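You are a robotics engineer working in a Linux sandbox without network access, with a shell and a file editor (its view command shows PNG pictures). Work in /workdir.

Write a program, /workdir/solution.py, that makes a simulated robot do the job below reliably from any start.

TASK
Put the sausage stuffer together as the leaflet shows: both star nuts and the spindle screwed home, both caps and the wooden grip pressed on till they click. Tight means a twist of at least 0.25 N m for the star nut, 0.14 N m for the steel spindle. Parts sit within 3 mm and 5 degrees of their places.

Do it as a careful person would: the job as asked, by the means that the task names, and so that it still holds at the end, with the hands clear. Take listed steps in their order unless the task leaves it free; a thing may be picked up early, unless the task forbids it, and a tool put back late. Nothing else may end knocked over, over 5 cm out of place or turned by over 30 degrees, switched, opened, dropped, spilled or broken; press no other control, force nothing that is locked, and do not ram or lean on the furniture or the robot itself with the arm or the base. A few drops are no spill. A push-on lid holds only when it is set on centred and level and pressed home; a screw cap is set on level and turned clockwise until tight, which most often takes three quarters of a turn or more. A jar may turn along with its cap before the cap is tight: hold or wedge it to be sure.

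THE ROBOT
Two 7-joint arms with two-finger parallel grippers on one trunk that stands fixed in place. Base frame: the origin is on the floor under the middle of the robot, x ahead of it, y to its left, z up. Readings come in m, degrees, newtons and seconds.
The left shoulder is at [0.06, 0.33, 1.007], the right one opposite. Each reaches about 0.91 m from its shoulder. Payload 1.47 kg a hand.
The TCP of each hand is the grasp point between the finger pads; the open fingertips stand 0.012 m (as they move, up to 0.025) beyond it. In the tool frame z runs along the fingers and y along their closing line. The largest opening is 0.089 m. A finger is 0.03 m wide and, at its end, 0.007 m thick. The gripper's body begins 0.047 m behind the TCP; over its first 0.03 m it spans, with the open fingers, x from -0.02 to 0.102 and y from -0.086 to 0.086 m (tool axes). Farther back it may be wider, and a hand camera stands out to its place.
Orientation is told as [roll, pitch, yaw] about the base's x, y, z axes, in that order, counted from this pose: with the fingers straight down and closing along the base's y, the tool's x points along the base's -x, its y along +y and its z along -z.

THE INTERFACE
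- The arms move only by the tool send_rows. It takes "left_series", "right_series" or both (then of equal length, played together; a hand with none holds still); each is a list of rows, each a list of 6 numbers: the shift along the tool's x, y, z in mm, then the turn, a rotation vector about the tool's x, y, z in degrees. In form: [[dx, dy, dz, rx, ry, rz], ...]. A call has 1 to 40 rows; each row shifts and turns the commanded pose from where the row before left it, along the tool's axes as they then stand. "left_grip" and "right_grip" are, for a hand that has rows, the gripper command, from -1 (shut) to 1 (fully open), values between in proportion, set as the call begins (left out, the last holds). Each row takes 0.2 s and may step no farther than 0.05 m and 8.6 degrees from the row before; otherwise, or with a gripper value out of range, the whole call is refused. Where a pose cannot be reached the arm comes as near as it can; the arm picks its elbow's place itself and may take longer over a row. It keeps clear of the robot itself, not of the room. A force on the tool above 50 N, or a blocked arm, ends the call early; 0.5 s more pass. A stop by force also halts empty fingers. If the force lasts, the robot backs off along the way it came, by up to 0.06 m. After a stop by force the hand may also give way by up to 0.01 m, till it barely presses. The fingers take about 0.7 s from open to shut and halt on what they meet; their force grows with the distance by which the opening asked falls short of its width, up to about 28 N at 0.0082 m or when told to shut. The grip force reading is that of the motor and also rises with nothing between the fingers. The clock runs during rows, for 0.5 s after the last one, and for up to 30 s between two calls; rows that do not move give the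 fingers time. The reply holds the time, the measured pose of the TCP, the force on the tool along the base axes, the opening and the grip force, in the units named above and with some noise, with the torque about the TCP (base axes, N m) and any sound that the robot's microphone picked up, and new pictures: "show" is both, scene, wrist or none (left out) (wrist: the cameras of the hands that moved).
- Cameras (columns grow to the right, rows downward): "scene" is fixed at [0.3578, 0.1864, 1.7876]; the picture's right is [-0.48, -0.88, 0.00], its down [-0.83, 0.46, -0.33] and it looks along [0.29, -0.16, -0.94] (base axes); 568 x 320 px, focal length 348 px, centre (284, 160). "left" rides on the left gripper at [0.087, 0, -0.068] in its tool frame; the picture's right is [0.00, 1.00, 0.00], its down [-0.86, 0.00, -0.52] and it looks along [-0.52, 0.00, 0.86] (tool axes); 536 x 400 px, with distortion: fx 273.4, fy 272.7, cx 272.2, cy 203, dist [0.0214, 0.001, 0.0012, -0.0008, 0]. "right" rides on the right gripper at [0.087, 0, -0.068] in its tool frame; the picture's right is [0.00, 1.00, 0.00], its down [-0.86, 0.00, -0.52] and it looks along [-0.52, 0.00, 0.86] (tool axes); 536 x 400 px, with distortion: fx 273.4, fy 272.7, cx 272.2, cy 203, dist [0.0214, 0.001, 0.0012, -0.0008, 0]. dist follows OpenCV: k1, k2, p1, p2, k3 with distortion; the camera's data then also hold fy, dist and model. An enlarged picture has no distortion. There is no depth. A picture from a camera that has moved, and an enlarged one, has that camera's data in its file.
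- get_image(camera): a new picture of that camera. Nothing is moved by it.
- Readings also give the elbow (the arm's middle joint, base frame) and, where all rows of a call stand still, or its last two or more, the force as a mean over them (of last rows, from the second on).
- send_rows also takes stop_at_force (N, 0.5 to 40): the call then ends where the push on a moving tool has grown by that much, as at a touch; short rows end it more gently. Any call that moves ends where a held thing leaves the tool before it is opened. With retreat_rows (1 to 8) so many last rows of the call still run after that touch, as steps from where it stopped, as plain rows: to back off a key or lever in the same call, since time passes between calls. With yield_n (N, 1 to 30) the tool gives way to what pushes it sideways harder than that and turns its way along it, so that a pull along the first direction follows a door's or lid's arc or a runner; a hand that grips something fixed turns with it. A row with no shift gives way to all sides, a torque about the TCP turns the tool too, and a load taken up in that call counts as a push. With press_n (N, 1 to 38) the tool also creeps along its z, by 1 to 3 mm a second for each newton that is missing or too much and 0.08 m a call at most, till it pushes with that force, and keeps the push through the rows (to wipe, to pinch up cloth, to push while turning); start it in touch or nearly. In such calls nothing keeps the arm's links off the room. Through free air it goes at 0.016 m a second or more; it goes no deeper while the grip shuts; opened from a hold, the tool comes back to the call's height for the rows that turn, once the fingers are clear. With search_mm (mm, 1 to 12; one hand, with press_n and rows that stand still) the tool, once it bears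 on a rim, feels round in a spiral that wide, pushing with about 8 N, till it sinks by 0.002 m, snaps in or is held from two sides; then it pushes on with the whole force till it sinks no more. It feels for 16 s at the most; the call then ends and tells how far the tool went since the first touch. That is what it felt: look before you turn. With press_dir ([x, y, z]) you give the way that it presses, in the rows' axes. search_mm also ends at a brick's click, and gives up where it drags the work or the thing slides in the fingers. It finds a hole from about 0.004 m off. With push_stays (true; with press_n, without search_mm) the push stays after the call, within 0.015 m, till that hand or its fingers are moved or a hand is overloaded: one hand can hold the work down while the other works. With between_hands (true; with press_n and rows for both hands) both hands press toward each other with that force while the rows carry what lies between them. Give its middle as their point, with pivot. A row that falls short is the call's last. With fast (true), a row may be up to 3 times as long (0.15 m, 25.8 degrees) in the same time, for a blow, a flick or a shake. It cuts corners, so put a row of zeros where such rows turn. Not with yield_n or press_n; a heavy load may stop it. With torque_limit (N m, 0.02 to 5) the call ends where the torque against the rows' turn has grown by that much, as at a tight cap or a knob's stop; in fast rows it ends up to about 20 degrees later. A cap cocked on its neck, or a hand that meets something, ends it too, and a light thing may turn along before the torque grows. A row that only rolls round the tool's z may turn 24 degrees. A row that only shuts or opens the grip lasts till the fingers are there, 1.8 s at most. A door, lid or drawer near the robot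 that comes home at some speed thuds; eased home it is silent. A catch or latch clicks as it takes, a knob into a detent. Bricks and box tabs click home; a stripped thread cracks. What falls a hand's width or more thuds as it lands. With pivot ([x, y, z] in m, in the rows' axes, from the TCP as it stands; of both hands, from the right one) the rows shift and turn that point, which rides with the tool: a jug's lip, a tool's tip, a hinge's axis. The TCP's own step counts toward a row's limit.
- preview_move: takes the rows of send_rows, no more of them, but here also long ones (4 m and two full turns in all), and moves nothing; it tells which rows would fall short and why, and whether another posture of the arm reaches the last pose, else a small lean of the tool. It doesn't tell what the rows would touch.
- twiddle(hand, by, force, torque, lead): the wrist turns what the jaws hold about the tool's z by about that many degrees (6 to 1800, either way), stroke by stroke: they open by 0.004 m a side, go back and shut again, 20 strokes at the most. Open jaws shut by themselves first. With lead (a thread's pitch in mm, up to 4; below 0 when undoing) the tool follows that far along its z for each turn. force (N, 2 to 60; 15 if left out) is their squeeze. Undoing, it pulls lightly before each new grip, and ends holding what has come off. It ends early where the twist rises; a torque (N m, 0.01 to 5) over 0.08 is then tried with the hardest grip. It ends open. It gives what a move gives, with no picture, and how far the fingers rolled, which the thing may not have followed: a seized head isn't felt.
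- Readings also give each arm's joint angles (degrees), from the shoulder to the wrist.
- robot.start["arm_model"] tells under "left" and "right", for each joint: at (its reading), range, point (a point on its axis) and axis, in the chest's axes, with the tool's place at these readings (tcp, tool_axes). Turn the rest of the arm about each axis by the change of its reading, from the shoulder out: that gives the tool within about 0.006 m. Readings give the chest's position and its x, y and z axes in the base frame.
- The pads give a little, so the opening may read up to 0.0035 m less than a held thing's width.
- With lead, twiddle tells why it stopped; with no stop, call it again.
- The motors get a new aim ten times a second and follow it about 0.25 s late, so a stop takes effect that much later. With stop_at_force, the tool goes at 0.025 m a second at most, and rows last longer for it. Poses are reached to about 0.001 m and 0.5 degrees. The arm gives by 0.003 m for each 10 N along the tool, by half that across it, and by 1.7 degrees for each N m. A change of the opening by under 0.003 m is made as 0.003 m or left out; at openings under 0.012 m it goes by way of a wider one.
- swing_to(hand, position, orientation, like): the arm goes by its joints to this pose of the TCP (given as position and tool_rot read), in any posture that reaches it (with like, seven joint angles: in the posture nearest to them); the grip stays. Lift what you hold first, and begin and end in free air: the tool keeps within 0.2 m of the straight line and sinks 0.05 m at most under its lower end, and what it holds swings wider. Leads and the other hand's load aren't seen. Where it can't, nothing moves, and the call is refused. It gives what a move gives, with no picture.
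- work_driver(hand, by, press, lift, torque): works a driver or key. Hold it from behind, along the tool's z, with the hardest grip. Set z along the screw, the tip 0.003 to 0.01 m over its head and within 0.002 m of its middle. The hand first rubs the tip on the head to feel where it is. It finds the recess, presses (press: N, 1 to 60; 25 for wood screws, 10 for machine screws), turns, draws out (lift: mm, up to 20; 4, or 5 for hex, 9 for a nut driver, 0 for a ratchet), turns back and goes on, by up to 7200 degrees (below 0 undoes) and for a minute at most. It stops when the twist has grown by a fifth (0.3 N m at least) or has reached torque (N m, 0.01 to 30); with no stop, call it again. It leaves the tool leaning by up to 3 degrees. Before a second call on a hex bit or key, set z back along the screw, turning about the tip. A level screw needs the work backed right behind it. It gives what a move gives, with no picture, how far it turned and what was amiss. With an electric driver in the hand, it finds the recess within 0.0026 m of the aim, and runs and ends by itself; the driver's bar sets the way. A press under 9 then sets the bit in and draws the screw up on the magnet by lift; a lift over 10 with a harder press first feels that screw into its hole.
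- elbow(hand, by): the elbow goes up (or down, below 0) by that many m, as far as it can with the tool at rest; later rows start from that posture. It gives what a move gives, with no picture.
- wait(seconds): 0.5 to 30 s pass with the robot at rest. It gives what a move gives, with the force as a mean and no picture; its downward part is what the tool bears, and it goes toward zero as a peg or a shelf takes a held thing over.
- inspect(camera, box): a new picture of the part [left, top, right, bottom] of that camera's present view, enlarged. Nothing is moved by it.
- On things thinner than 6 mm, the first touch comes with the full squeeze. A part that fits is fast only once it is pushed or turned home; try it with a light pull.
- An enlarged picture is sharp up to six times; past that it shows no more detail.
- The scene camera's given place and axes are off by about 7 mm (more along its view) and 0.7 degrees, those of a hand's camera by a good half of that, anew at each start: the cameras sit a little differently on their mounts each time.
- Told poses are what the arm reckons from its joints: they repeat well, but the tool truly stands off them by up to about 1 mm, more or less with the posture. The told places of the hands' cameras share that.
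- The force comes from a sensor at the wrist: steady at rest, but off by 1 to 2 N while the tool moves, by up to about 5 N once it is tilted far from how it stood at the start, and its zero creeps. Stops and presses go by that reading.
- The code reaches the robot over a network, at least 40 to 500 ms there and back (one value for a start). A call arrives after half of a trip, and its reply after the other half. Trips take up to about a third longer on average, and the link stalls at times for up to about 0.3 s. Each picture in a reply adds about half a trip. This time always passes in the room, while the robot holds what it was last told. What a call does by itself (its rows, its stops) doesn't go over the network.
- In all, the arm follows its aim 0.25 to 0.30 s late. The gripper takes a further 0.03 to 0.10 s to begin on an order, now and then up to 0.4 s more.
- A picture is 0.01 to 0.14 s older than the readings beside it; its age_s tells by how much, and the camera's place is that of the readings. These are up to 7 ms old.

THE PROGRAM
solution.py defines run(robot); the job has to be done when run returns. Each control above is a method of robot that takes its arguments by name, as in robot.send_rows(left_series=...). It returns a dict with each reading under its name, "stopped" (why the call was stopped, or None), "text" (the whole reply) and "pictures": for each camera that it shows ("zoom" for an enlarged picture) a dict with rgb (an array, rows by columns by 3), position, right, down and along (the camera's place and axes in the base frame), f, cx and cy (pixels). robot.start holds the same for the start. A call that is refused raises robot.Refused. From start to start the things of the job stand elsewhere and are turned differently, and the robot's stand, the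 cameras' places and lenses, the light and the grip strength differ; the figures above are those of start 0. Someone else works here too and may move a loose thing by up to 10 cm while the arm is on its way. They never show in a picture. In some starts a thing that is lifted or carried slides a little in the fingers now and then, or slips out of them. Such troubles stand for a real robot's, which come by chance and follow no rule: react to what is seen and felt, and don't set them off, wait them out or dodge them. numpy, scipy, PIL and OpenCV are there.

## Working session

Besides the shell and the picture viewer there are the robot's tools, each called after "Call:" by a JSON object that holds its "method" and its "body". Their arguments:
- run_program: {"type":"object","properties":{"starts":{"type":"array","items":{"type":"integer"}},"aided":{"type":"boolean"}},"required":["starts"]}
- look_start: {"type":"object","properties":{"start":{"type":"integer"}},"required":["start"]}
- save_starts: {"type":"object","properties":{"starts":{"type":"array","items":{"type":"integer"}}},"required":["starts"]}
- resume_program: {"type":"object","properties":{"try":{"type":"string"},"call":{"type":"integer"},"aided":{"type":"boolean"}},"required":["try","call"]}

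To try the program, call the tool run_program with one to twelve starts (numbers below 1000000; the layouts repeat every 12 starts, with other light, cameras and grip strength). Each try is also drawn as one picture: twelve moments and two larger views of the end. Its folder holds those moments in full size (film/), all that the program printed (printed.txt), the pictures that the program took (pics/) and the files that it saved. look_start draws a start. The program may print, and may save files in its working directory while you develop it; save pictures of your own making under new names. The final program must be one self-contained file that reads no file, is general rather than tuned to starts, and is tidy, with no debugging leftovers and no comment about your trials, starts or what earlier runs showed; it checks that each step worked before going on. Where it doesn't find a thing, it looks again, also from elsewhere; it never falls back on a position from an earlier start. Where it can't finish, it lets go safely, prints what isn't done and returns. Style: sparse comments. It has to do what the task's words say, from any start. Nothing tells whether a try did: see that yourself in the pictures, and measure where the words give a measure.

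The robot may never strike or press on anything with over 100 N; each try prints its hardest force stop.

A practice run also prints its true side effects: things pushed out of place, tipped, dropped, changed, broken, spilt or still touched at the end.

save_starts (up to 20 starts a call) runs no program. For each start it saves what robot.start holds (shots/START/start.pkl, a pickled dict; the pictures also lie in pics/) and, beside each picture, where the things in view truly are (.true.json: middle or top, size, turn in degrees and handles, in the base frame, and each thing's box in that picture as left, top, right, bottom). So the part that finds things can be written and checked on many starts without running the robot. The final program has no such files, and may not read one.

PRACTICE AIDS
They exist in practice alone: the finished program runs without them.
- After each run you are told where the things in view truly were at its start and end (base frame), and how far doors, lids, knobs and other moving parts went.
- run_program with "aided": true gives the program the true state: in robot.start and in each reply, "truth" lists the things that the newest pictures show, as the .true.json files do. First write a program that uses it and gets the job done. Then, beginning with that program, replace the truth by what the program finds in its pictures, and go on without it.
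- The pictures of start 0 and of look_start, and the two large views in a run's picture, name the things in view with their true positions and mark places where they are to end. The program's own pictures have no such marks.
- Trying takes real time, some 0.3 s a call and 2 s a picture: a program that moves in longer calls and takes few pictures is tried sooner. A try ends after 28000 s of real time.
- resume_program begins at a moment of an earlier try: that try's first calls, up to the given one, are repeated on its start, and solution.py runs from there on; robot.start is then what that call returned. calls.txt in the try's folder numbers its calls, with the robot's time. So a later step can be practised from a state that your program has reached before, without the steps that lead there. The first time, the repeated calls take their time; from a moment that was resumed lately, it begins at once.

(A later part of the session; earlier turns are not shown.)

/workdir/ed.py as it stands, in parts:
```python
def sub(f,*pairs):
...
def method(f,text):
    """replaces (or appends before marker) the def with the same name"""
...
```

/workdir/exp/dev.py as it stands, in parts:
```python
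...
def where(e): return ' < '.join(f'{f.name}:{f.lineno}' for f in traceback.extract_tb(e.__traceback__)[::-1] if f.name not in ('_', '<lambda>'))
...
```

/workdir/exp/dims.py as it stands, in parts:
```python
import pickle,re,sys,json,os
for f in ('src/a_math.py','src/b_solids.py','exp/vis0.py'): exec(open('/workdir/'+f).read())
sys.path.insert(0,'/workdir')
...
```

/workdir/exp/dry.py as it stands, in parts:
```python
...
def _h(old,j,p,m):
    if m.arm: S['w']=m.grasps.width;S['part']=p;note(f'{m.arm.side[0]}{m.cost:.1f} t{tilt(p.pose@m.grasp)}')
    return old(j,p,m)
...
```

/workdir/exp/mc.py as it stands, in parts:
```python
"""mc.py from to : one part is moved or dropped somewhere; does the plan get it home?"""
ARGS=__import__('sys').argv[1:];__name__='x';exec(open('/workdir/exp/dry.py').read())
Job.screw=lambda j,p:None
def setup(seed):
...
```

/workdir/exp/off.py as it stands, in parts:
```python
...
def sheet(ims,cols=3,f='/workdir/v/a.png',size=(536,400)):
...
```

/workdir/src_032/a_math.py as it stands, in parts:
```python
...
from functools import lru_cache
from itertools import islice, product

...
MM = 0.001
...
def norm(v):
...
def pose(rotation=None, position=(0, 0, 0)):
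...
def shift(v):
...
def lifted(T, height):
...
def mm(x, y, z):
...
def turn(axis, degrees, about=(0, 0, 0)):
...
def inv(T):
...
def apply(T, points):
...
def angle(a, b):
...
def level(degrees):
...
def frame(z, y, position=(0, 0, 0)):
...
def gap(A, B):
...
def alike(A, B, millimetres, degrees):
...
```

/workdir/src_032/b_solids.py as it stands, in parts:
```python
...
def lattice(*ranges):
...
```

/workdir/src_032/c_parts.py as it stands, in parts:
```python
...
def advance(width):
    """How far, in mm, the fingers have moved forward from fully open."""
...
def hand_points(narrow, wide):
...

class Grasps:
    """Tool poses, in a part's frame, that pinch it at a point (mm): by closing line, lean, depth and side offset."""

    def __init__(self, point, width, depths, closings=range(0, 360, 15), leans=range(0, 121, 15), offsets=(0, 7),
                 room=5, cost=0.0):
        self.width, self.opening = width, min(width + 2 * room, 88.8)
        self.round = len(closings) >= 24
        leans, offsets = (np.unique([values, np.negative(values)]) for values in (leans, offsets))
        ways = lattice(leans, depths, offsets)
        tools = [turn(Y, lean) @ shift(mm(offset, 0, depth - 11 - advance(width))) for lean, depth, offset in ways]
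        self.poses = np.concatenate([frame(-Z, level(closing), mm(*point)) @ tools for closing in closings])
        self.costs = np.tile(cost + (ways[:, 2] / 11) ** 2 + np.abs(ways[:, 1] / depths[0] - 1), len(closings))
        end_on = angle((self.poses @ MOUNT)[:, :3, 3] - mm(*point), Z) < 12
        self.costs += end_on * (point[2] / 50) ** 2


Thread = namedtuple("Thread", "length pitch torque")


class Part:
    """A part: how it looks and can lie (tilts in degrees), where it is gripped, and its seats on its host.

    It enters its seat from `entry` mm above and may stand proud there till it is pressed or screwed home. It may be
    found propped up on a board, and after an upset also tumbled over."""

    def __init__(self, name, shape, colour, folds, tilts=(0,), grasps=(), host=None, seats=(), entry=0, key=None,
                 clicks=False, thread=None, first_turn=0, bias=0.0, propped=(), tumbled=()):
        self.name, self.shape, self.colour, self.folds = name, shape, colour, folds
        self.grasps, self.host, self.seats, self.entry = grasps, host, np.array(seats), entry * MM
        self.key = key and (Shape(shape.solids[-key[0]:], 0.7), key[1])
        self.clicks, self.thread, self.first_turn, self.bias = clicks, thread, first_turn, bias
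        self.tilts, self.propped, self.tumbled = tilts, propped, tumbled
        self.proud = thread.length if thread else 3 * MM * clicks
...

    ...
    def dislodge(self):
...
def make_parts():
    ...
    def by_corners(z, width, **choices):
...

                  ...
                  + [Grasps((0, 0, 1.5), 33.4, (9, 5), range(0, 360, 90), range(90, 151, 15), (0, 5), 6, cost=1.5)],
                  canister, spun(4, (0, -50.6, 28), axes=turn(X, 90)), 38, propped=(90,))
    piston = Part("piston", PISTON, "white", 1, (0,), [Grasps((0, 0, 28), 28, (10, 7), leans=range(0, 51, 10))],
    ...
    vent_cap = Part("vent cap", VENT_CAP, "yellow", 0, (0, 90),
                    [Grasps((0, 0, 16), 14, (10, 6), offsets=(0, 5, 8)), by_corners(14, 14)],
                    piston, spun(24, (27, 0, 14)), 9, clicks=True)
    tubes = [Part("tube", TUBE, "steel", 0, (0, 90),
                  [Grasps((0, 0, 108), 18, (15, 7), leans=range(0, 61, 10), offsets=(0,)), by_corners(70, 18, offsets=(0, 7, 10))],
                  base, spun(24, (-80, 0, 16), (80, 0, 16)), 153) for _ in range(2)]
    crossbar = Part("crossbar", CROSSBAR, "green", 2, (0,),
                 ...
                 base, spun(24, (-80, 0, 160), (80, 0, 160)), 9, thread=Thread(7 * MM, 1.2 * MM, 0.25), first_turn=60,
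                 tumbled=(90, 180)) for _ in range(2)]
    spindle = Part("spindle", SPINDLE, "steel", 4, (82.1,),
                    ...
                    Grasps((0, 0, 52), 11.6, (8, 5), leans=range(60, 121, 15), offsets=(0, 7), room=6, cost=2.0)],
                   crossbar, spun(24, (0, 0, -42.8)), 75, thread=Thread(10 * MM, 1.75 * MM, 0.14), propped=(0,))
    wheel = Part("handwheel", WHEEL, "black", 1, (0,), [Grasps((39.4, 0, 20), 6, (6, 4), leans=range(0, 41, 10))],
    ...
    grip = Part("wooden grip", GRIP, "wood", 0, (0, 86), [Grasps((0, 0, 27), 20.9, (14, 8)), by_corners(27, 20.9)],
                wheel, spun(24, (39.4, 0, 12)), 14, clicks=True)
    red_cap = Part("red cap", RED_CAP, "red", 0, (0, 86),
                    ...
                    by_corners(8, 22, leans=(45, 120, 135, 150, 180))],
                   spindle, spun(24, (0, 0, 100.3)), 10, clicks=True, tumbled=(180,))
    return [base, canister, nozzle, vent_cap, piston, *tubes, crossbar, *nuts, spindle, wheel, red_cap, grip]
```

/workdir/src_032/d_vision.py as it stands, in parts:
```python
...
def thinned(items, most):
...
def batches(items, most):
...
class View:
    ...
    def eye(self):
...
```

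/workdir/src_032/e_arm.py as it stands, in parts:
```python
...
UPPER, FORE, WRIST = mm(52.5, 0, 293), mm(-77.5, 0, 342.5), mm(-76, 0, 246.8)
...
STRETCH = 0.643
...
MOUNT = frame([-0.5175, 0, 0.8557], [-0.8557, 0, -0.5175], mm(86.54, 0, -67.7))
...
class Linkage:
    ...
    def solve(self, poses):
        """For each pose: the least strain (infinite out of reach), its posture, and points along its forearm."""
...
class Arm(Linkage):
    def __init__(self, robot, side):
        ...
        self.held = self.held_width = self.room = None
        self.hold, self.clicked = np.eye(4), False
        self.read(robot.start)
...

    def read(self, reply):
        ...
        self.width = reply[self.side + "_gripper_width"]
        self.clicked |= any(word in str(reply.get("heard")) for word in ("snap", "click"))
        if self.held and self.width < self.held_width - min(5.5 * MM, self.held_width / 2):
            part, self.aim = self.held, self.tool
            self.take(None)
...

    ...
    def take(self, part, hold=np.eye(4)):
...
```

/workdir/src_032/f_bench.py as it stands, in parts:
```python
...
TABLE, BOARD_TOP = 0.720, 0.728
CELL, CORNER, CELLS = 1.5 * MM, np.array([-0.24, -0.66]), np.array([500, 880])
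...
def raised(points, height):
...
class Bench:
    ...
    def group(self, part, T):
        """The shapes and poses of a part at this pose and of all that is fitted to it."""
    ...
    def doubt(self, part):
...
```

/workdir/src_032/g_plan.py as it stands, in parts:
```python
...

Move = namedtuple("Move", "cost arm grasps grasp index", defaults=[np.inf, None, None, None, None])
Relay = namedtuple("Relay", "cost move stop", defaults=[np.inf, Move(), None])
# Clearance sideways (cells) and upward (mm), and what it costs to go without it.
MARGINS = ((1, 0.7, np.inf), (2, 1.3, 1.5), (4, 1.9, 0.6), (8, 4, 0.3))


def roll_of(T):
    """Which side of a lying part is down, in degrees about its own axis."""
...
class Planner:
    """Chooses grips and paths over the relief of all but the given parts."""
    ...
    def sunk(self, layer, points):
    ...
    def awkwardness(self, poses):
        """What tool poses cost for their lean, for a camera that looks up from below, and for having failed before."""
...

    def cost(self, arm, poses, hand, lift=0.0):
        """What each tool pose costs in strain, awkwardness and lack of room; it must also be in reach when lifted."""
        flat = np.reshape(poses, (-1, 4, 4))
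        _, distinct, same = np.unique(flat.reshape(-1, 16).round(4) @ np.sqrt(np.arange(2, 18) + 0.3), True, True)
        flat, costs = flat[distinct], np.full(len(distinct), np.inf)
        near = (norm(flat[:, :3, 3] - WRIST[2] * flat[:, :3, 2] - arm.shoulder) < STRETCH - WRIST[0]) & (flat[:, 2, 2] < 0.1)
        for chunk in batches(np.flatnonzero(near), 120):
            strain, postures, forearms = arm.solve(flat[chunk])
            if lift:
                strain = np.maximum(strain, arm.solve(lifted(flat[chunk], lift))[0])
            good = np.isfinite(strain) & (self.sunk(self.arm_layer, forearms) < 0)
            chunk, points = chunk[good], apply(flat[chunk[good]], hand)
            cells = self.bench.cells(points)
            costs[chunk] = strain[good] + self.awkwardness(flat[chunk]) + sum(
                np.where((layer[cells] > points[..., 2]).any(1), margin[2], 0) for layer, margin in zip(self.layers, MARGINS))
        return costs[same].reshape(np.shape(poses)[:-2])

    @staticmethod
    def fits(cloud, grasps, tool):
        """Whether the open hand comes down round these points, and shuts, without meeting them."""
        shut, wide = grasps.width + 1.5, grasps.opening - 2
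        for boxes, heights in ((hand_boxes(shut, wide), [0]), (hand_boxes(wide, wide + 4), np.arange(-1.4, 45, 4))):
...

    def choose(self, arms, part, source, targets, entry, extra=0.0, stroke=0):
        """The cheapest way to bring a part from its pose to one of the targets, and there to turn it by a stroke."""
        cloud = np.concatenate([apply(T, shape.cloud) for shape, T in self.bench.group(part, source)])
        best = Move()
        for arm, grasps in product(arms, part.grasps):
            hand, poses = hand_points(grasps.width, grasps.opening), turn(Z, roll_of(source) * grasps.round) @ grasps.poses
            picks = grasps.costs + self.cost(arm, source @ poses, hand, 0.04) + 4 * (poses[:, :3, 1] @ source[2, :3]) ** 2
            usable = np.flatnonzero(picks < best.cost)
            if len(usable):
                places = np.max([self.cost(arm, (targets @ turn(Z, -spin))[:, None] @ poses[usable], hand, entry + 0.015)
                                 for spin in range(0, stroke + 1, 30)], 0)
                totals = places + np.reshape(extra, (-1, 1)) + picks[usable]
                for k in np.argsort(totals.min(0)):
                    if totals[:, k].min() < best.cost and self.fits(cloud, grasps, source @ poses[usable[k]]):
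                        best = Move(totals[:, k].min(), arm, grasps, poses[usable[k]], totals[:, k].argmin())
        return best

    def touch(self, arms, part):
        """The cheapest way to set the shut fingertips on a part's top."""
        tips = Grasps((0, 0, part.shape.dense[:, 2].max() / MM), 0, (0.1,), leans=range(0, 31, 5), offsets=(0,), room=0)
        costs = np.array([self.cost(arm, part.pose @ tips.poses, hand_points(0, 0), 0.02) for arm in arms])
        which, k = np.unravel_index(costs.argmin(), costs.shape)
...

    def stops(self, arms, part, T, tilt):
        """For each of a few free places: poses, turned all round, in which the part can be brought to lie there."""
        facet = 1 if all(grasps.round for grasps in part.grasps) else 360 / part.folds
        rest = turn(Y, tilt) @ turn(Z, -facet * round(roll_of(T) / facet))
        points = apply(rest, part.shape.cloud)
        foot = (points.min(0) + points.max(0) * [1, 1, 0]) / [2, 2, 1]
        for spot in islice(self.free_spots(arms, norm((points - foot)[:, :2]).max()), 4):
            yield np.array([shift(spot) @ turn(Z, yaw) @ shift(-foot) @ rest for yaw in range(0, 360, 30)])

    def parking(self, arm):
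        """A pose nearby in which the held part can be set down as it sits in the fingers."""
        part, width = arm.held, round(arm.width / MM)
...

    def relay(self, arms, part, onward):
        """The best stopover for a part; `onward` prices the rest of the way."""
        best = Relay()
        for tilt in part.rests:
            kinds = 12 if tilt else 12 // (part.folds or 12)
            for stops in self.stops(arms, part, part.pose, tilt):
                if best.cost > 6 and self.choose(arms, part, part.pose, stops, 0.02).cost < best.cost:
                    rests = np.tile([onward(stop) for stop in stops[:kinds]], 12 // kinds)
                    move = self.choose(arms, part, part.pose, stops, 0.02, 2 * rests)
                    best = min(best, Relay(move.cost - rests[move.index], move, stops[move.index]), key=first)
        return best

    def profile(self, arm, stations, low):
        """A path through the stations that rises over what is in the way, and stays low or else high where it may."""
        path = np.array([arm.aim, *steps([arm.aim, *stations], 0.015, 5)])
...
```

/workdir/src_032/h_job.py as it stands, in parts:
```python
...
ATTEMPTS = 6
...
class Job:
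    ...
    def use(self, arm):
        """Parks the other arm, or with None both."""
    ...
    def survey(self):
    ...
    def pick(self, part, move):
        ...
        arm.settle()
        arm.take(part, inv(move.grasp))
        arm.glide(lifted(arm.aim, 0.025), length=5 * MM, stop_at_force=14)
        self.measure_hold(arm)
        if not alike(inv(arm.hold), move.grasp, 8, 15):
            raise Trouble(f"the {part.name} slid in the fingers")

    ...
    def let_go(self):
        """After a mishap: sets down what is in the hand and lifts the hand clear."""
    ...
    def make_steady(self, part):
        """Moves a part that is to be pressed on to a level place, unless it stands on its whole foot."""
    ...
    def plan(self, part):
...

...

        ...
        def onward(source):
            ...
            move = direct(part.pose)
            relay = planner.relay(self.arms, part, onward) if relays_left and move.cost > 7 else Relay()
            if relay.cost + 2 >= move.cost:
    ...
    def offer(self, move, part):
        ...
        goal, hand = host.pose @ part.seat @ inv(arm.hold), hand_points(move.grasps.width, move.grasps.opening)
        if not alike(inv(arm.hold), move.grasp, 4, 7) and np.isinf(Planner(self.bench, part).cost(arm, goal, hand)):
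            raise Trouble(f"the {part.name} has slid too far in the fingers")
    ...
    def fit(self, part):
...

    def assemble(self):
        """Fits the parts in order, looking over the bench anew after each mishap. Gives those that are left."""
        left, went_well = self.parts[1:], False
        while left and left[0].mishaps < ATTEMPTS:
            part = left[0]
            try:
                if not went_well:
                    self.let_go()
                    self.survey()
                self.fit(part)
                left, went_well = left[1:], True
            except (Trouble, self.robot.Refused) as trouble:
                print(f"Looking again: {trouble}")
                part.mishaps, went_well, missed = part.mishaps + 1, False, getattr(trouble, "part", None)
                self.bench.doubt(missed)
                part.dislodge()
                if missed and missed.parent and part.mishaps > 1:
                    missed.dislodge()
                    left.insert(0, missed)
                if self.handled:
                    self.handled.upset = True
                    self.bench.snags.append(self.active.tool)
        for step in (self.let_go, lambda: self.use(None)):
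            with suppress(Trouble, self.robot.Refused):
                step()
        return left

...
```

```bash
cd /workdir && export OMP_NUM_THREADS=1 OPENBLAS_NUM_THREADS=1 && python3 - <<'E'
from ed import *
method('src/g_plan.py','''
    def cost(self, arm, poses, hand, lift=0.0):
        """What each tool pose costs in strain, awkwardness and lack of room; it must also be in reach when lifted."""
        flat = np.reshape(poses, (-1, 4, 4))
        _, distinct, same = np.unique(flat.reshape(-1, 16).round(4) @ np.sqrt(np.arange(2, 18) + 0.3), True, True)
        flat, costs = flat[distinct], np.full(len(distinct), np.inf)
        near = (norm(flat[:, :3, 3] - WRIST[2] * flat[:, :3, 2] - arm.shoulder) < STRETCH - WRIST[0]) & (flat[:, 2, 2] < 0.1)
        for chunk in batches(np.flatnonzero(near), 120):
            chunk = chunk[self.sunk(self.layers[0], apply(flat[chunk], thinned(hand, 150))) < 0]
            strain, postures, forearms = arm.solve(flat[chunk])
            if lift:
                strain = np.maximum(strain, arm.solve(lifted(flat[chunk], lift))[0])
            good = np.isfinite(strain) & (self.sunk(self.arm_layer, forearms) < 0)
            chunk, points = chunk[good], apply(flat[chunk[good]], hand)
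            cells = np.ravel_multi_index(self.bench.cells(points), CELLS)
            costs[chunk] = strain[good] + self.awkwardness(flat[chunk]) + sum(
                np.where((layer.take(cells) > points[..., 2]).any(1), price, 0) for layer, (*_, price) in zip(self.layers, MARGINS))
        return costs[same].reshape(np.shape(poses)[:-2])
''')
method('src/g_plan.py','''
    def choose(self, arms, part, source, targets, entry, extra=0.0, stroke=0):
        """The cheapest way to bring a part from its pose to one of the targets, and there to turn it by a stroke."""
        cloud = np.concatenate([apply(T, shape.cloud) for shape, T in self.bench.group(part, source)])
        best = Move()
        for grasps, arm in product(part.grasps, arms):
            hand, poses = hand_points(grasps.width, grasps.opening), turn(Z, roll_of(source) * grasps.round) @ grasps.poses
            picks = grasps.costs + 4 * (poses[:, :3, 1] @ source[2, :3]) ** 2
            picks[picks < best.cost] += self.cost(arm, source @ poses[picks < best.cost], hand, 0.04)
            for some in batches(np.argsort(picks), 100):
                some = some[picks[some] < best.cost]
                if not len(some):
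                    break
                places = np.max([self.cost(arm, (targets @ turn(Z, -spin))[:, None] @ poses[some], hand, entry + 0.015)
                                 for spin in range(0, stroke + 1, 30)], 0)
                totals = places + np.reshape(extra, (-1, 1)) + picks[some]
                for k in np.argsort(totals.min(0)):
                    if totals[:, k].min() < best.cost and self.fits(cloud, grasps, source @ poses[some[k]]):
                        best = Move(totals[:, k].min(), arm, grasps, poses[some[k]], totals[:, k].argmin())
        return best
''')
method('src/g_plan.py','''
    def free_spots(self, arms, footprints):
        """A few level, empty places, each with the footprints that fit there: some handy for all arms, some for one."""
        bench = self.bench
        taken = self.heights > bench.floor + 2 * MM
        uneven = taken | (cv2.morphologyEx(self.heights, cv2.MORPH_GRADIENT, None) > 2 * MM)
        uneven.flat[(np.abs(apply(bench.back, bench.places)[:, :2] - [0.03, 0]) > [0.165, 0.445]).any(1)] = True
        even, room = (CELL * cv2.distanceTransform(np.uint8(~mask), cv2.DIST_L2, 5) for mask in (uneven, taken))
        spots = raised(bench.places, bench.floor.ravel()).reshape(*CELLS, 3)[::10, ::10][even[::10, ::10] > 5 * MM]
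        cells = bench.cells(spots[:, None, None] + footprints)
        fitting, room = even[cells].min(2) > 5 * MM, np.minimum(room[cells].min(2), 0.07)
        for handy_for in [arms, *([arm] for arm in arms)] * 2:
            reach = np.max([norm((spots - arm.shoulder)[:, :2]) for arm in handy_for], 0)
            best = np.argmin(np.abs(reach - 0.56) - (fitting * (0.1 + 2 * room)).mean(1) - fitting.any(1))
            if fitting[best].any():
                yield spots[best], np.flatnonzero(fitting[best])
            fitting[norm(spots - spots[best]) < 0.06] = False
''')
method('src/g_plan.py','''
    def stops(self, arms, part, T, tilt):
        """For each of a few free places: poses, turned all round, in which the part can be brought to lie there."""
        facet = 1 if all(grasps.round for grasps in part.grasps) else 360 / part.folds
        rest = turn(Y, tilt) @ turn(Z, -facet * round(roll_of(T) / facet))
        points = apply(rest, part.shape.cloud)
        foot = (points.min(0) + points.max(0) * [1, 1, 0]) / [2, 2, 1]
        poses = np.array([turn(Z, yaw) @ shift(-foot) @ rest for yaw in range(0, 360, 30)])
        for spot, fitting in self.free_spots(arms, apply(poses, thinned(part.shape.cloud, 120))):
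            yield shift(spot) @ poses[fitting]
''')
method('src/g_plan.py','''
    def relay(self, arms, part, onward):
        """A good stopover for a part; `onward` prices the rest of the way."""
        best = Relay()
        for tilt in part.rests:
            for stops in self.stops(arms, part, part.pose, tilt):
                if self.choose(arms, part, part.pose, stops, 0.02).cost < best.cost:
                    rests = np.resize([onward(stop) for stop in (stops if tilt or part.folds else stops[:1])], len(stops))
                    move = self.choose(arms, part, part.pose, stops, 0.02, 2 * rests)
                    best = min(best, Relay(move.cost - rests[move.index], move, stops[move.index]), key=first)
                    if best.cost < best.move.cost + EASY:
                        return best
        return best
''')
sub('src/g_plan.py','''(8, 4, 0.3))
''','''(8, 4, 0.3))
EASY = 7  # the cost up to which no better way is sought
''')
sub('src/h_job.py','move.cost > 7','move.cost > EASY')
sub('src/a_math.py','islice, product','product')
sub('src/c_parts.py','by_corners(14, 14)','by_corners(20, 14)')
E
(python3 exp/mc.py 120,25,32,36,54,75,102,116,27,37 > v/o1.txt & python3 exp/mc.py 10,22,49,64,103,106,129,134,126,127 > v/o2.txt; wait); cat v/o1.txt v/o2.txt | cut -c1-170
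```

```text
120 L3 drop [ -79. -110.  731.] tilt 90 to -52 |red  l10.9 t10 set6 l4.5 t6 in80 6s
25 L6 drop [ 182. -286.  727.] tilt 90 to -79 |vent l0.0 t0 set0 !!no hand reaches the vent cap 4s
32 L10 drop [138. -11. 727.] tilt 90 to -119 |vent l0.0 t0 set0 !!no hand reaches the vent cap 4s
36 L4 drop [-135. -277.  729.] tilt 83 to 79 |vent l0.0 t0 set0 !!no hand reaches the vent cap 5s
54 L3 drop [ 152. -321.  727.] tilt 90 to 151 |vent l0.3 t0 set0 !!no hand reaches the vent cap 3s
75 L7 drop [ 119. -249.  732.] tilt 105 to -3 |vent l0.0 t0 set0 !!no hand reaches the vent cap 4s
102 L5 drop [  30. -236.  735.] tilt 90 to 18 |vent r0.0 t0 set0 !!no hand reaches the vent cap 4s
116 L2 move [  95. -418.  741.] tilt 0 to -81 |vent l0.1 t9 set0 r9.2 t45 in45 5s
27 L0 drop [ 196. -195.  733.] tilt 82 to 145 |spin !!no hand reaches the spindle 1s
37 L1 move [ 114. -334.  735.] tilt 89 to 61 |spin !!no hand reaches the spindle 1s
10 L9 drop [ 180. -135.  730.] tilt 86 to -58 |wood !!no hand reaches the wooden grip 1s
22 L9 drop [  47. -138.  733.] tilt 87 to -8 |tube !!no hand reaches the tube 1s
49 L0 drop [  88. -372.  737.] tilt 90 to -176 |tube !!no hand reaches the tube 1s
64 L6 drop [136.   8. 730.] tilt 86 to -137 |wood !!no hand reaches the wooden grip 1s
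103 L6 drop [  74. -180.  737.] tilt 90 to 38 |tube !!no hand reaches the tube 1s
106 L6 drop [  58. -112.  730.] tilt 86 to 149 |wood !!no hand reaches the wooden grip 2s
129 L6 drop [ 106. -254.  737.] tilt 97 to -9 |tube !!no hand reaches the tube 1s
134 L9 drop [  83. -192.  738.] tilt 86 to 72 |wood r15.4 t4 set4 l6.2 t11 in75 8s
126 L3 move [125. 268. 776.] tilt 10 to 0 |cani !!no hand reaches the canister 21s
127 L6 move [115. 260. 776.] tilt 10 to -2 |cani !!no hand reaches the canister 9s
```

```bash
cd /workdir && export OMP_NUM_THREADS=1 OPENBLAS_NUM_THREADS=1 && cat > exp/why3.py <<'E'
"""why3.py seed... (of mc.py)"""
import sys;seeds=list(map(int,sys.argv[1:]));sys.argv[1:]=['lib'];exec(open('/workdir/exp/mc.py').read())
ims=[]
for seed in seeds:
  s,p,drop=setup(seed)
  if p.name=='vent cap': J.make_steady(p.host)
  pl=Planner(J.bench,p);print('##',seed,p.name,(p.pose[:3,3]*1e3).round(),p.pose[:3,2])
  cloud=apply(p.pose,p.shape.cloud)
  for a in J.arms:
    for g in p.grasps:
      poses=turn(Z,roll_of(p.pose)*g.round)@g.poses
      hand=hand_points(g.width,g.opening);pk=pl.cost(a,p.pose@poses,hand,.04);u=np.flatnonzero(np.isfinite(pk))
      st,_,fa=a.solve(p.pose@poses);st2=a.solve(lifted(p.pose@poses,.04))[0]
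      free=np.concatenate([pl.sunk(pl.layers[0],apply(p.pose@c,hand))<0 for c in batches(poses,200)])
      ok=[k for k in u if pl.fits(cloud,g,p.pose@poses[k])]
      def D(k): G=poses[k];return round(angle(G[:3,2],-Z))
      pc=pl.cost(a,(p.host.pose@p.seats)[:,None]@g.poses[:len(g.poses)//(24 if g.round else 1)],hand,p.entry+.015).min(0)
      print(a.side,'free',free.sum(),'reach',(free&np.isfinite(st)).sum(),(free&np.isfinite(st+st2)).sum(),'pick',len(u),'fits',len(ok),sorted({D(k) for k in ok}),'place',sorted({D(k) for k in np.flatnonzero(np.isfinite(pc))}))
  im=cv2.cvtColor(np.uint8(np.clip(np.sqrt(np.maximum(pl.heights-TABLE,0))*450+40,0,255)),cv2.COLOR_GRAY2BGR);im[J.bench.barred,0]=120;im[J.bench.cells(apply(p.pose,p.shape.dense))]=(0,0,255);im=im[::-1,::-1].copy();cv2.putText(im,str(seed),(10,40),0,1.2,(0,255,0),2);ims.append(im)
sheet(ims,3,size=(528,300))
E
python3 exp/why3.py 25 102 27 37 10 22 49 64 103 106 129 127
```

```text
## 25 vent cap [ 854. -157.  727.] [ 0.23 -0.97  0.  ]
right free 10 reach 0 0 pick 0 fits 0 [] place []
right free 42 reach 0 0 pick 0 fits 0 [] place [45, 60]
left free 10 reach 0 0 pick 0 fits 0 [] place [0, 15, 30]
left free 42 reach 0 0 pick 0 fits 0 [] place [45, 60]
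## 102 vent cap [ 421. -543.  735.] [ 0.89 -0.46  0.  ]
right free 0 reach 0 0 pick 0 fits 0 [] place [0, 15]
right free 0 reach 0 0 pick 0 fits 0 [] place [45]
## 27 spindle [ 909. -155.  725.] [-0.81  0.57  0.13]
right free 32 reach 0 0 pick 0 fits 0 [] place [30, 45, 60, 75, 90]
right free 40 reach 0 0 pick 0 fits 0 [] place []
left free 32 reach 0 0 pick 0 fits 0 [] place [15, 30, 45, 60, 75, 90]
left free 40 reach 0 0 pick 0 fits 0 [] place []
## 37 spindle [ 760. -271.  734.] [0.49 0.87 0.02]
right free 18 reach 0 0 pick 0 fits 0 [] place [30, 45, 60, 75, 90]
right free 34 reach 0 0 pick 0 fits 0 [] place []
left free 18 reach 0 0 pick 0 fits 0 [] place [15, 30, 45, 60, 75, 90]
left free 34 reach 0 0 pick 0 fits 0 [] place []
## 10 wooden grip [821.   1. 728.] [ 0.54 -0.84  0.07]
right free 0 reach 0 0 pick 0 fits 0 [] place [30, 45, 60, 75]
right free 31 reach 0 0 pick 0 fits 0 [] place [45, 60, 75, 90]
left free 0 reach 0 0 pick 0 fits 0 [] place [15, 30, 45, 60, 75, 90]
left free 31 reach 0 0 pick 0 fits 0 [] place [45, 60, 75, 90]
## 22 tube [635. -15. 729.] [ 0.99 -0.11  0.06]
right free 0 reach 0 0 pick 0 fits 0 [] place [20, 30, 40, 50, 60]
right free 0 reach 0 0 pick 0 fits 0 [] place [45, 60, 75, 90]
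left free 0 reach 0 0 pick 0 fits 0 [] place [10, 20, 30, 40, 50, 60]
left free 0 reach 0 0 pick 0 fits 0 [] place [45, 60, 75, 90]
## 49 tube [ 820. -296.  737.] [-1.   -0.06  0.  ]
right free 0 reach 0 0 pick 0 fits 0 [] place [20, 30, 40, 50, 60]
right free 9 reach 0 0 pick 0 fits 0 [] place [45, 60, 75, 90]
left free 0 reach 0 0 pick 0 fits 0 [] place [20, 30, 40, 50, 60]
left free 9 reach 0 0 pick 0 fits 0 [] place [45, 60, 75, 90]
## 64 wooden grip [815. 137. 728.] [-0.7  -0.71  0.07]
right free 0 reach 0 0 pick 0 fits 0 [] place [15, 30, 45, 60, 75, 90]
right free 7 reach 0 0 pick 0 fits 0 [] place [45, 60, 75, 90]
left free 0 reach 0 0 pick 0 fits 0 [] place [0, 15, 30, 45, 60, 75, 90]
left free 7 reach 0 0 pick 0 fits 0 [] place [45, 60, 75, 90]
## 103 tube [ 696. -109.  737.] [0.76 0.65 0.  ]
right free 0 reach 0 0 pick 0 fits 0 [] place [10, 20, 30, 40, 50, 60]
right free 7 reach 0 0 pick 0 fits 0 [] place [45, 60, 75, 90]
left free 0 reach 0 0 pick 0 fits 0 [] place [0, 10, 20, 30, 40, 50, 60]
left free 7 reach 0 0 pick 0 fits 0 [] place [45, 60, 75, 90]
## 106 wooden grip [745. -10. 728.] [-0.87  0.49  0.07]
right free 1 reach 0 0 pick 0 fits 0 [] place [15, 30, 45, 60, 75, 90]
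right free 10 reach 0 0 pick 0 fits 0 [] place [45, 60, 75, 90]
left free 1 reach 0 0 pick 0 fits 0 [] place [0, 15, 30, 45, 60, 75, 90]
left free 10 reach 0 0 pick 0 fits 0 [] place [45, 60, 75, 90]
## 129 tube [ 716. -132.  744.] [ 0.99 -0.13 -0.12]
right free 0 reach 0 0 pick 0 fits 0 [] place [10, 20, 30, 40, 50, 60]
right free 71 reach 0 0 pick 0 fits 0 [] place [45, 60, 75, 90]
left free 0 reach 0 0 pick 0 fits 0 [] place [0, 10, 20, 30, 40, 50, 60]
left free 71 reach 0 0 pick 0 fits 0 [] place [45, 60, 75, 90]
## 127 canister [753. 373. 728.] [ 0.17 -0.    0.99]
right free 456 reach 0 0 pick 0 fits 0 [] place [10, 15]
left free 456 reach 182 172 pick 172 fits 0 [] place [0, 5, 10, 15]
```

View /workdir/v/a.png

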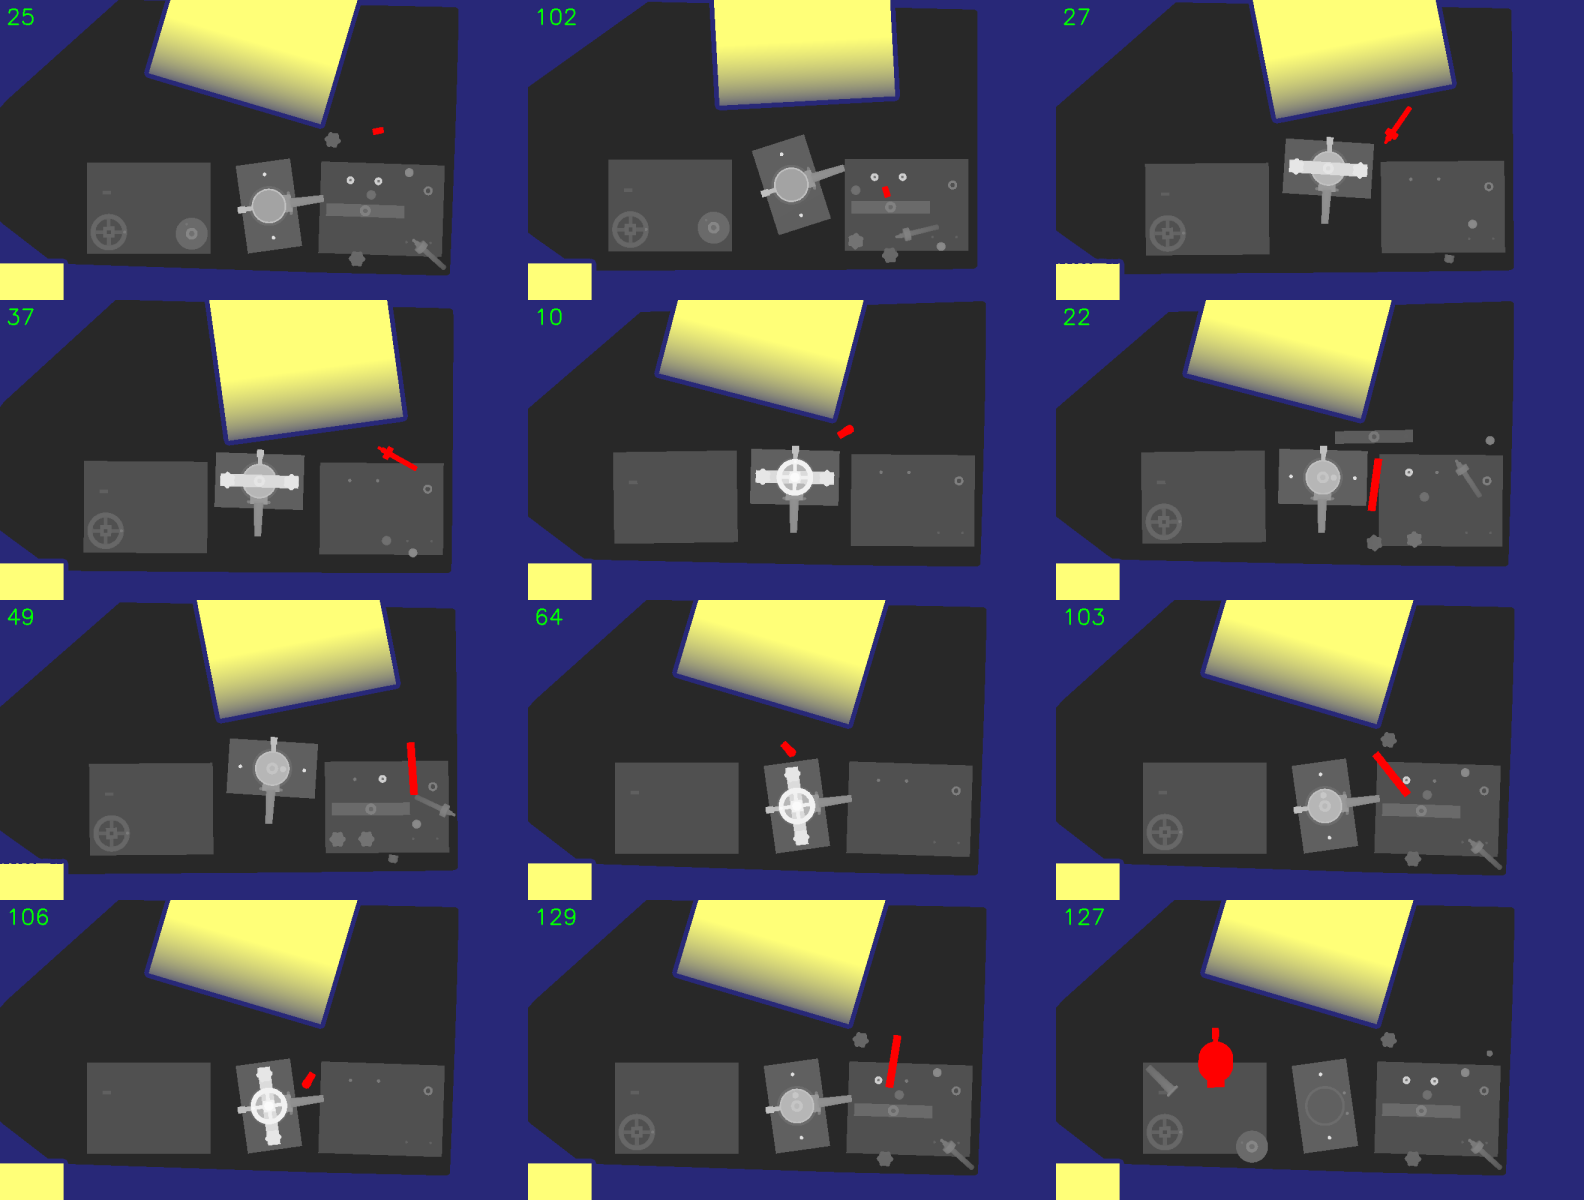

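```bash
cd /workdir && export OMP_NUM_THREADS=1 OPENBLAS_NUM_THREADS=1 && python3 - <<'E'
from ed import *
import re
s=open('src/c_parts.py').read()
a=s.index('class Grasps:');b=s.index('Thread = namedtuple')
s=s[:a]+'''class Grasps:
    """Tool poses, in a part's frame, that pinch it at a point (mm): by closing line, skew, lean, depth and side offset.

    Fingers that come down askew turn the part square to their pads as they shut."""

    def __init__(self, point, width, depths, closings=range(0, 360, 15), leans=range(0, 121, 15), offsets=(0, 7),
                 room=5, cost=0.0, skew=0):
        square = 90 * round(skew / 90)
        cos, sin, _ = level(abs(skew - square))
        self.width, self.span, self.round = width, (width + 36 * sin) / cos, len(closings) >= 24
        self.opening = min(self.span + 2 * room, 88.8)
        leans, offsets, sides = (np.unique([values, np.negative(values)]) for values in (leans, offsets, np.sign(skew)))
        ways = lattice(leans, depths, offsets)
        tools = np.array([turn(Y, lean) @ shift(mm(offset, 0, depth - 11 - advance(width))) for lean, depth, offset in ways])
        self.poses, self.holds = (np.concatenate([frame(-Z, level(closing), mm(*point)) @ turn(X, side * degrees) @ tools
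                                                  for closing in closings for side in sides]) for degrees in (skew, square))
        self.costs = np.resize(cost + (ways[:, 2] / 11) ** 2 + np.abs(ways[:, 1] / depths[0] - 1), len(self.poses))
        end_on = angle((self.poses @ MOUNT)[:, :3, 3] - mm(*point), Z) < 12
        self.costs += end_on * (point[2] / 50) ** 2


@lru_cache(1)
def makeshifts(*stations):
    """Shallow grips for a part that lies awkwardly, at stations given by their height, width and skews."""
    return [Grasps((0, 0, z), width, (5, 2.5), range(0, 360, 10), range(45, 136, 15), (0, 4, 8, 12), 3, 6 + skew % 90 / 20, skew)
            for z, width, *skews in stations for skew in skews]


'''+s[b:]
open('src/c_parts.py','w').write(s)
sub('src/c_parts.py','bias=0.0, propped=(), tumbled=()):','bias=0.0, propped=(), tumbled=(), stations=()):',
'self.tilts, self.propped, self.tumbled = tilts, propped, tumbled','self.tilts, self.propped, self.tumbled, self.stations = tilts, propped, tumbled, stations',
'38, propped=(90,))','38, propped=(90,),\n                  stations=[(z, 22.2 - z / 14, 0, 20, 40) for z in (30, 55)])',
'(27, 0, 14)), 9, clicks=True)','(27, 0, 14)), 9, clicks=True, stations=[(13, 14, 0, 25), (13, 26, 90, 100)])',
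'(80, 0, 16)), 153) for','(80, 0, 16)), 153, stations=[(z, 18, 0, 20, 40) for z in (30, 65, 100)])\n             for',
'''                 tumbled=(90, 180)) for''','''                 tumbled=(90, 180), stations=[(9, 40, 0), (10, 20, 90, 110)]) for''',
'''0.14), propped=(0,))''','''0.14), propped=(0,),
                   stations=[(81.3, 32, 0), (45, 11.6, 0, 20, 40)])''',
'(39.4, 0, 12)), 14, clicks=True)','(39.4, 0, 12)), 14, clicks=True, stations=[(27, 20.9, 0, 25), (20, 40, 90, 100)])',
'clicks=True, tumbled=(180,))','clicks=True, tumbled=(180,),\n                   stations=[(3, 22, 0), (8, 22, 0, 10), (9, 18, 90, 105)])')
sub('src/g_plan.py','"cost arm grasps grasp index", defaults=[np.inf, None, None, None, None]','"cost arm grasps grasp hold index", defaults=[np.inf] + [None] * 5',
'shut, wide = grasps.width + 1.5,','shut, wide = grasps.span + 1.5,',
'yield shift(spot) @ poses[fitting]','yield shift(spot + mm(0, 0, 3) * (45 < tilt < 135)) @ poses[fitting]',
'self.choose(arms, part, part.pose, stops, 0.02).cost','self.choose(arms, part, part.pose, stops, 0.02, anyhow=True).cost',
'stops, 0.02, 2 * rests)','stops, 0.02, 2 * rests, anyhow=True)')
method('src/g_plan.py','''
    def choose(self, arms, part, source, targets, entry, extra=0.0, stroke=0, anyhow=False):
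        """The cheapest way to bring a part from its pose to one of the targets, and there to turn it by a stroke."""
        cloud = np.concatenate([apply(T, shape.cloud) for shape, T in self.bench.group(part, source)])
        best = Move()
        for grasps, arm in product(part.grasps + (makeshifts(*part.stations) if anyhow else []), arms):
            hand, roll = hand_points(grasps.width, grasps.opening), turn(Z, roll_of(source) * grasps.round)
            tools = source @ roll @ grasps.poses
            picks = grasps.costs + np.where(np.abs(tools[:, 2, 1]) < 0.72, 4 * tools[:, 2, 1] ** 2, np.inf)
            picks[picks < best.cost] += self.cost(arm, tools[picks < best.cost], hand, 0.04)
            for some in batches(np.argsort(picks), 100):
                some = some[picks[some] < best.cost]
                if not len(some):
                    break
                holds = roll @ grasps.holds[some]
                places = np.max([self.cost(arm, (targets @ turn(Z, -spin))[:, None] @ holds, hand, entry + 0.015)
                                 for spin in range(0, stroke + 1, 30)], 0)
                totals = places + np.reshape(extra, (-1, 1)) + picks[some]
                for k in np.argsort(totals.min(0)):
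                    if totals[:, k].min() < best.cost and self.fits(cloud, grasps, tools[some[k]]):
                        best = Move(totals[:, k].min(), arm, grasps, inv(source) @ tools[some[k]], holds[k], totals[:, k].argmin())
        return best
''')
sub('src/h_job.py','arm.take(part, inv(move.grasp))','arm.take(part, inv(move.hold))','alike(inv(arm.hold), move.grasp, 8, 15)','alike(inv(arm.hold), move.hold, 8, 15)','alike(inv(arm.hold), move.grasp, 4, 7)','alike(inv(arm.hold), move.hold, 4, 7)')
sub('exp/dry.py',"""t{tilt(p.pose@m.grasp)}')""","""t{tilt(p.pose@m.grasp)}'+(f' w{m.grasps.width:.0f}s{gap(m.grasp,m.hold)[1]:.0f}' if m.grasps.costs.min()>5 else ''))""")
E
(python3 exp/mc.py 120,25,32,36,54,75,102,116,27,37,31,45 > v/o1.txt & python3 exp/mc.py 10,22,49,64,103,106,129,134,121,123,145 > v/o2.txt; wait); cat v/o1.txt v/o2.txt | cut -c1-190
```

```text
120 L3 drop [ -79. -110.  731.] tilt 90 to -52 |red  l10.9 t10 set6 l4.5 t6 in80 12s
25 L6 drop [ 182. -286.  727.] tilt 90 to -79 |vent l0.0 t0 set0 r27.6 t25 w26s0 set25 l8.9 t45 swing in45 (35s) 35s
32 L10 drop [138. -11. 727.] tilt 90 to -119 |vent l0.0 t0 set0 !!no hand reaches the vent cap 6s
36 L4 drop [-135. -277.  729.] tilt 83 to 79 |vent l0.0 t0 set0 l79.3 t25 w26s10 set25 r71.8 t0 set0 l71.2 t0 !!no hand reaches the vent cap (45s) 45s
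54 L3 drop [ 152. -321.  727.] tilt 90 to 151 |vent l0.3 t0 set0 l32.0 t11 w26s10 set10 l11.5 t45 in45 20s
75 L7 drop [ 119. -249.  732.] tilt 105 to -3 |vent l0.0 t0 set0 !!no hand reaches the vent cap 5s
102 L5 drop [  30. -236.  735.] tilt 90 to 18 |vent r0.0 t0 set0 r79.8 t15 w14s25 set15 r70.4 t0 set0 !!no hand reaches the vent cap (34s) 34s
116 L2 move [  95. -418.  741.] tilt 0 to -81 |vent l0.1 t9 set0 r9.2 t45 in45 5s
27 L0 drop [ 196. -195.  733.] tilt 82 to 145 |spin r18.7 t29 w32s0 set29 r4.5 t22 swing in60 9s
37 L1 move [ 114. -334.  735.] tilt 89 to 61 |spin r15.4 t16 w32s0 set23 l3.8 t37 in45 9s
31 L6 drop [  49. -310.  737.] tilt 180 to -176 |red  r102.7 t0 set0 r22.0 t60 w22s0 set35 r4.5 t6 swing in80 (33s) 33s
45 L11 drop [125. -87. 730.] tilt 180 to 0 |star l102.6 t0 set0 l102.3 t0 !!no hand reaches the star nut 25s
10 L9 drop [ 180. -135.  730.] tilt 86 to -58 |wood r20.0 t35 w40s0 set35 r5.0 t11 in75 8s
22 L9 drop [  47. -138.  733.] tilt 87 to -8 |tube !!no hand reaches the tube 9s
49 L0 drop [  88. -372.  737.] tilt 90 to -176 |tube r14.7 t31 w18s0 set60 r2.1 t30 in30 7s
64 L6 drop [136.   8. 730.] tilt 86 to -137 |wood !!no hand reaches the wooden grip 3s
103 L6 drop [  74. -180.  737.] tilt 90 to 38 |tube !!no hand reaches the tube 8s
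106 L6 drop [  58. -112.  730.] tilt 86 to 149 |wood r18.9 t11 w21s25 set11 r3.6 t26 in60 9s
129 L6 drop [ 106. -254.  737.] tilt 97 to -9 |tube r15.1 t30 w18s0 set60 l1.4 t0 in0 6s
134 L9 drop [  83. -192.  738.] tilt 86 to 72 |wood r12.2 t4 set4 r5.1 t11 swing in75 13s
121 L3 drop [ 137. -156.  730.] tilt 180 to -111 |star l102.6 t0 set0 l16.0 t60 set30 l4.4 t70 in20 20s
123 L0 drop [ -36. -266.  738.] tilt 180 to 100 |star r18.6 t60 set30 r5.9 t60 in30 21s
145 L6 drop [ -57. -175.  738.] tilt 180 to -16 |star r102.3 t0 set0 l102.3 t0 !!no hand reaches the star nut (53s) 53s
```

```bash
cd /workdir && export OMP_NUM_THREADS=1 OPENBLAS_NUM_THREADS=1 && python3 - <<'E'
from ed import *
sub('src/c_parts.py','stations=[(13, 14, 0, 25), (13, 26, 90, 100)]','stations=[(13, 14, 0, 25), (22, 14, 0), (13, 26, 90, 100)]')
sub('src/e_arm.py','self.hold, self.clicked = np.eye(4), False','self.hold, self.clicked, self.popped = np.eye(4), False, False',
'''for word in ("snap", "click"))
''','''for word in ("snap", "click"))
        self.popped |= "pop" in str(reply.get("heard"))
''')
method('src/h_job.py','''
    def assemble(self):
        """Fits the parts in order, looking over the bench anew after each mishap. Gives those that are left."""
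        left, went_well = self.parts[1:], False
        while left and left[0].mishaps < ATTEMPTS:
            part, missed = left[0], None
            try:
                if not went_well:
                    self.let_go()
                    self.survey()
                self.fit(part)
                left, went_well = left[1:], True
            except (Trouble, self.robot.Refused) as trouble:
                print(f"Looking again: {trouble}")
                part.mishaps, went_well, missed = part.mishaps + 1, False, getattr(trouble, "part", None)
                self.bench.doubt(missed)
                part.dislodge()
                if self.handled:
                    self.handled.upset = True
                    self.bench.snags.append(self.active.tool)
            left = self.undone(part, missed) + left
        for step in (self.let_go, lambda: self.use(None)):
            with suppress(Trouble, self.robot.Refused):
                step()
        return left
''')
sub('src/h_job.py','''    def assemble(self):''','''    def undone(self, part, missed):
        """What has to be fitted again after work on this part: a cap heard to pop off, or a part gone from its seat."""
        previous, popped = self.parts[self.parts.index(part) - 1], any(arm.popped for arm in self.arms)
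        for arm in self.arms:
            arm.popped = False
        if popped and previous.clicks:
            previous.fast, missed = False, previous
        elif not (missed and missed.parent and part.mishaps > 1):
            return []
        missed.dislodge()
        return [missed]

    def assemble(self):''')
E
cat build.py; grep 'ck' runs/032_start185/out.txt | tail -3; (python3 exp/mc.py 36,102,116,54 > v/o1.txt & python3 exp/why3.py 32 75 22 64 103 > v/o2.txt; wait); cat v/o1.txt | cut -c1-190
```

```text
"""build.py [final] [until=NAME] [resume=RUN:CALL] [trial=FILE]"""
import sys,glob,os
o=dict((a.split('=')+[1])[:2] for a in sys.argv[1:])
s=''.join(open(f).read().strip('\n')+'\n\n\n' for f in sorted(glob.glob('/workdir/src/*.py'))).rstrip()+'\n'
if 'final' not in o:
    r=o.get('resume') and glob.glob('/workdir/runs/%s*/**/ck%s.pkl'%tuple(o['resume'].split(':')),recursive=True)[0]
    s+=f"\nUNTIL={o.get('until')!r};RESUME={r!r};JOB=None;MOST={o.get('most',4)}\n"+open('/workdir/exp/dev.py').read()+(open(o['trial']).read() if 'trial' in o else '')
open('/workdir/solution.py','w').write(s);os.system(r'python3 /workdir/check.py /workdir/solution.py | grep -v "UNDEFINED trial\|UNDEFINED prepare"')
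== ck 980 fit wooden grip [2098s]
 pick wooden grip right cost 1.5 tilt 30 call 988
== ck 1014 insert wooden grip [2145s]
36 L4 drop [-135. -277.  729.] tilt 83 to 79 |vent l0.0 t0 set0 l79.3 t25 w26s10 set25 r14.8 t30 w14s0 set60 l2.0 t0 in0 20s
102 L5 drop [  30. -236.  735.] tilt 90 to 18 |vent r0.0 t0 set0 r79.8 t15 w14s25 set15 r13.5 t30 w14s0 set60 r1.4 t0 in0 13s
116 L2 move [  95. -418.  741.] tilt 0 to -81 |vent l0.1 t9 set0 r9.2 t45 in45 6s
54 L3 drop [ 152. -321.  727.] tilt 90 to 151 |vent l0.3 t0 set0 l32.0 t11 w26s10 set10 l11.5 t45 in45 13s
```

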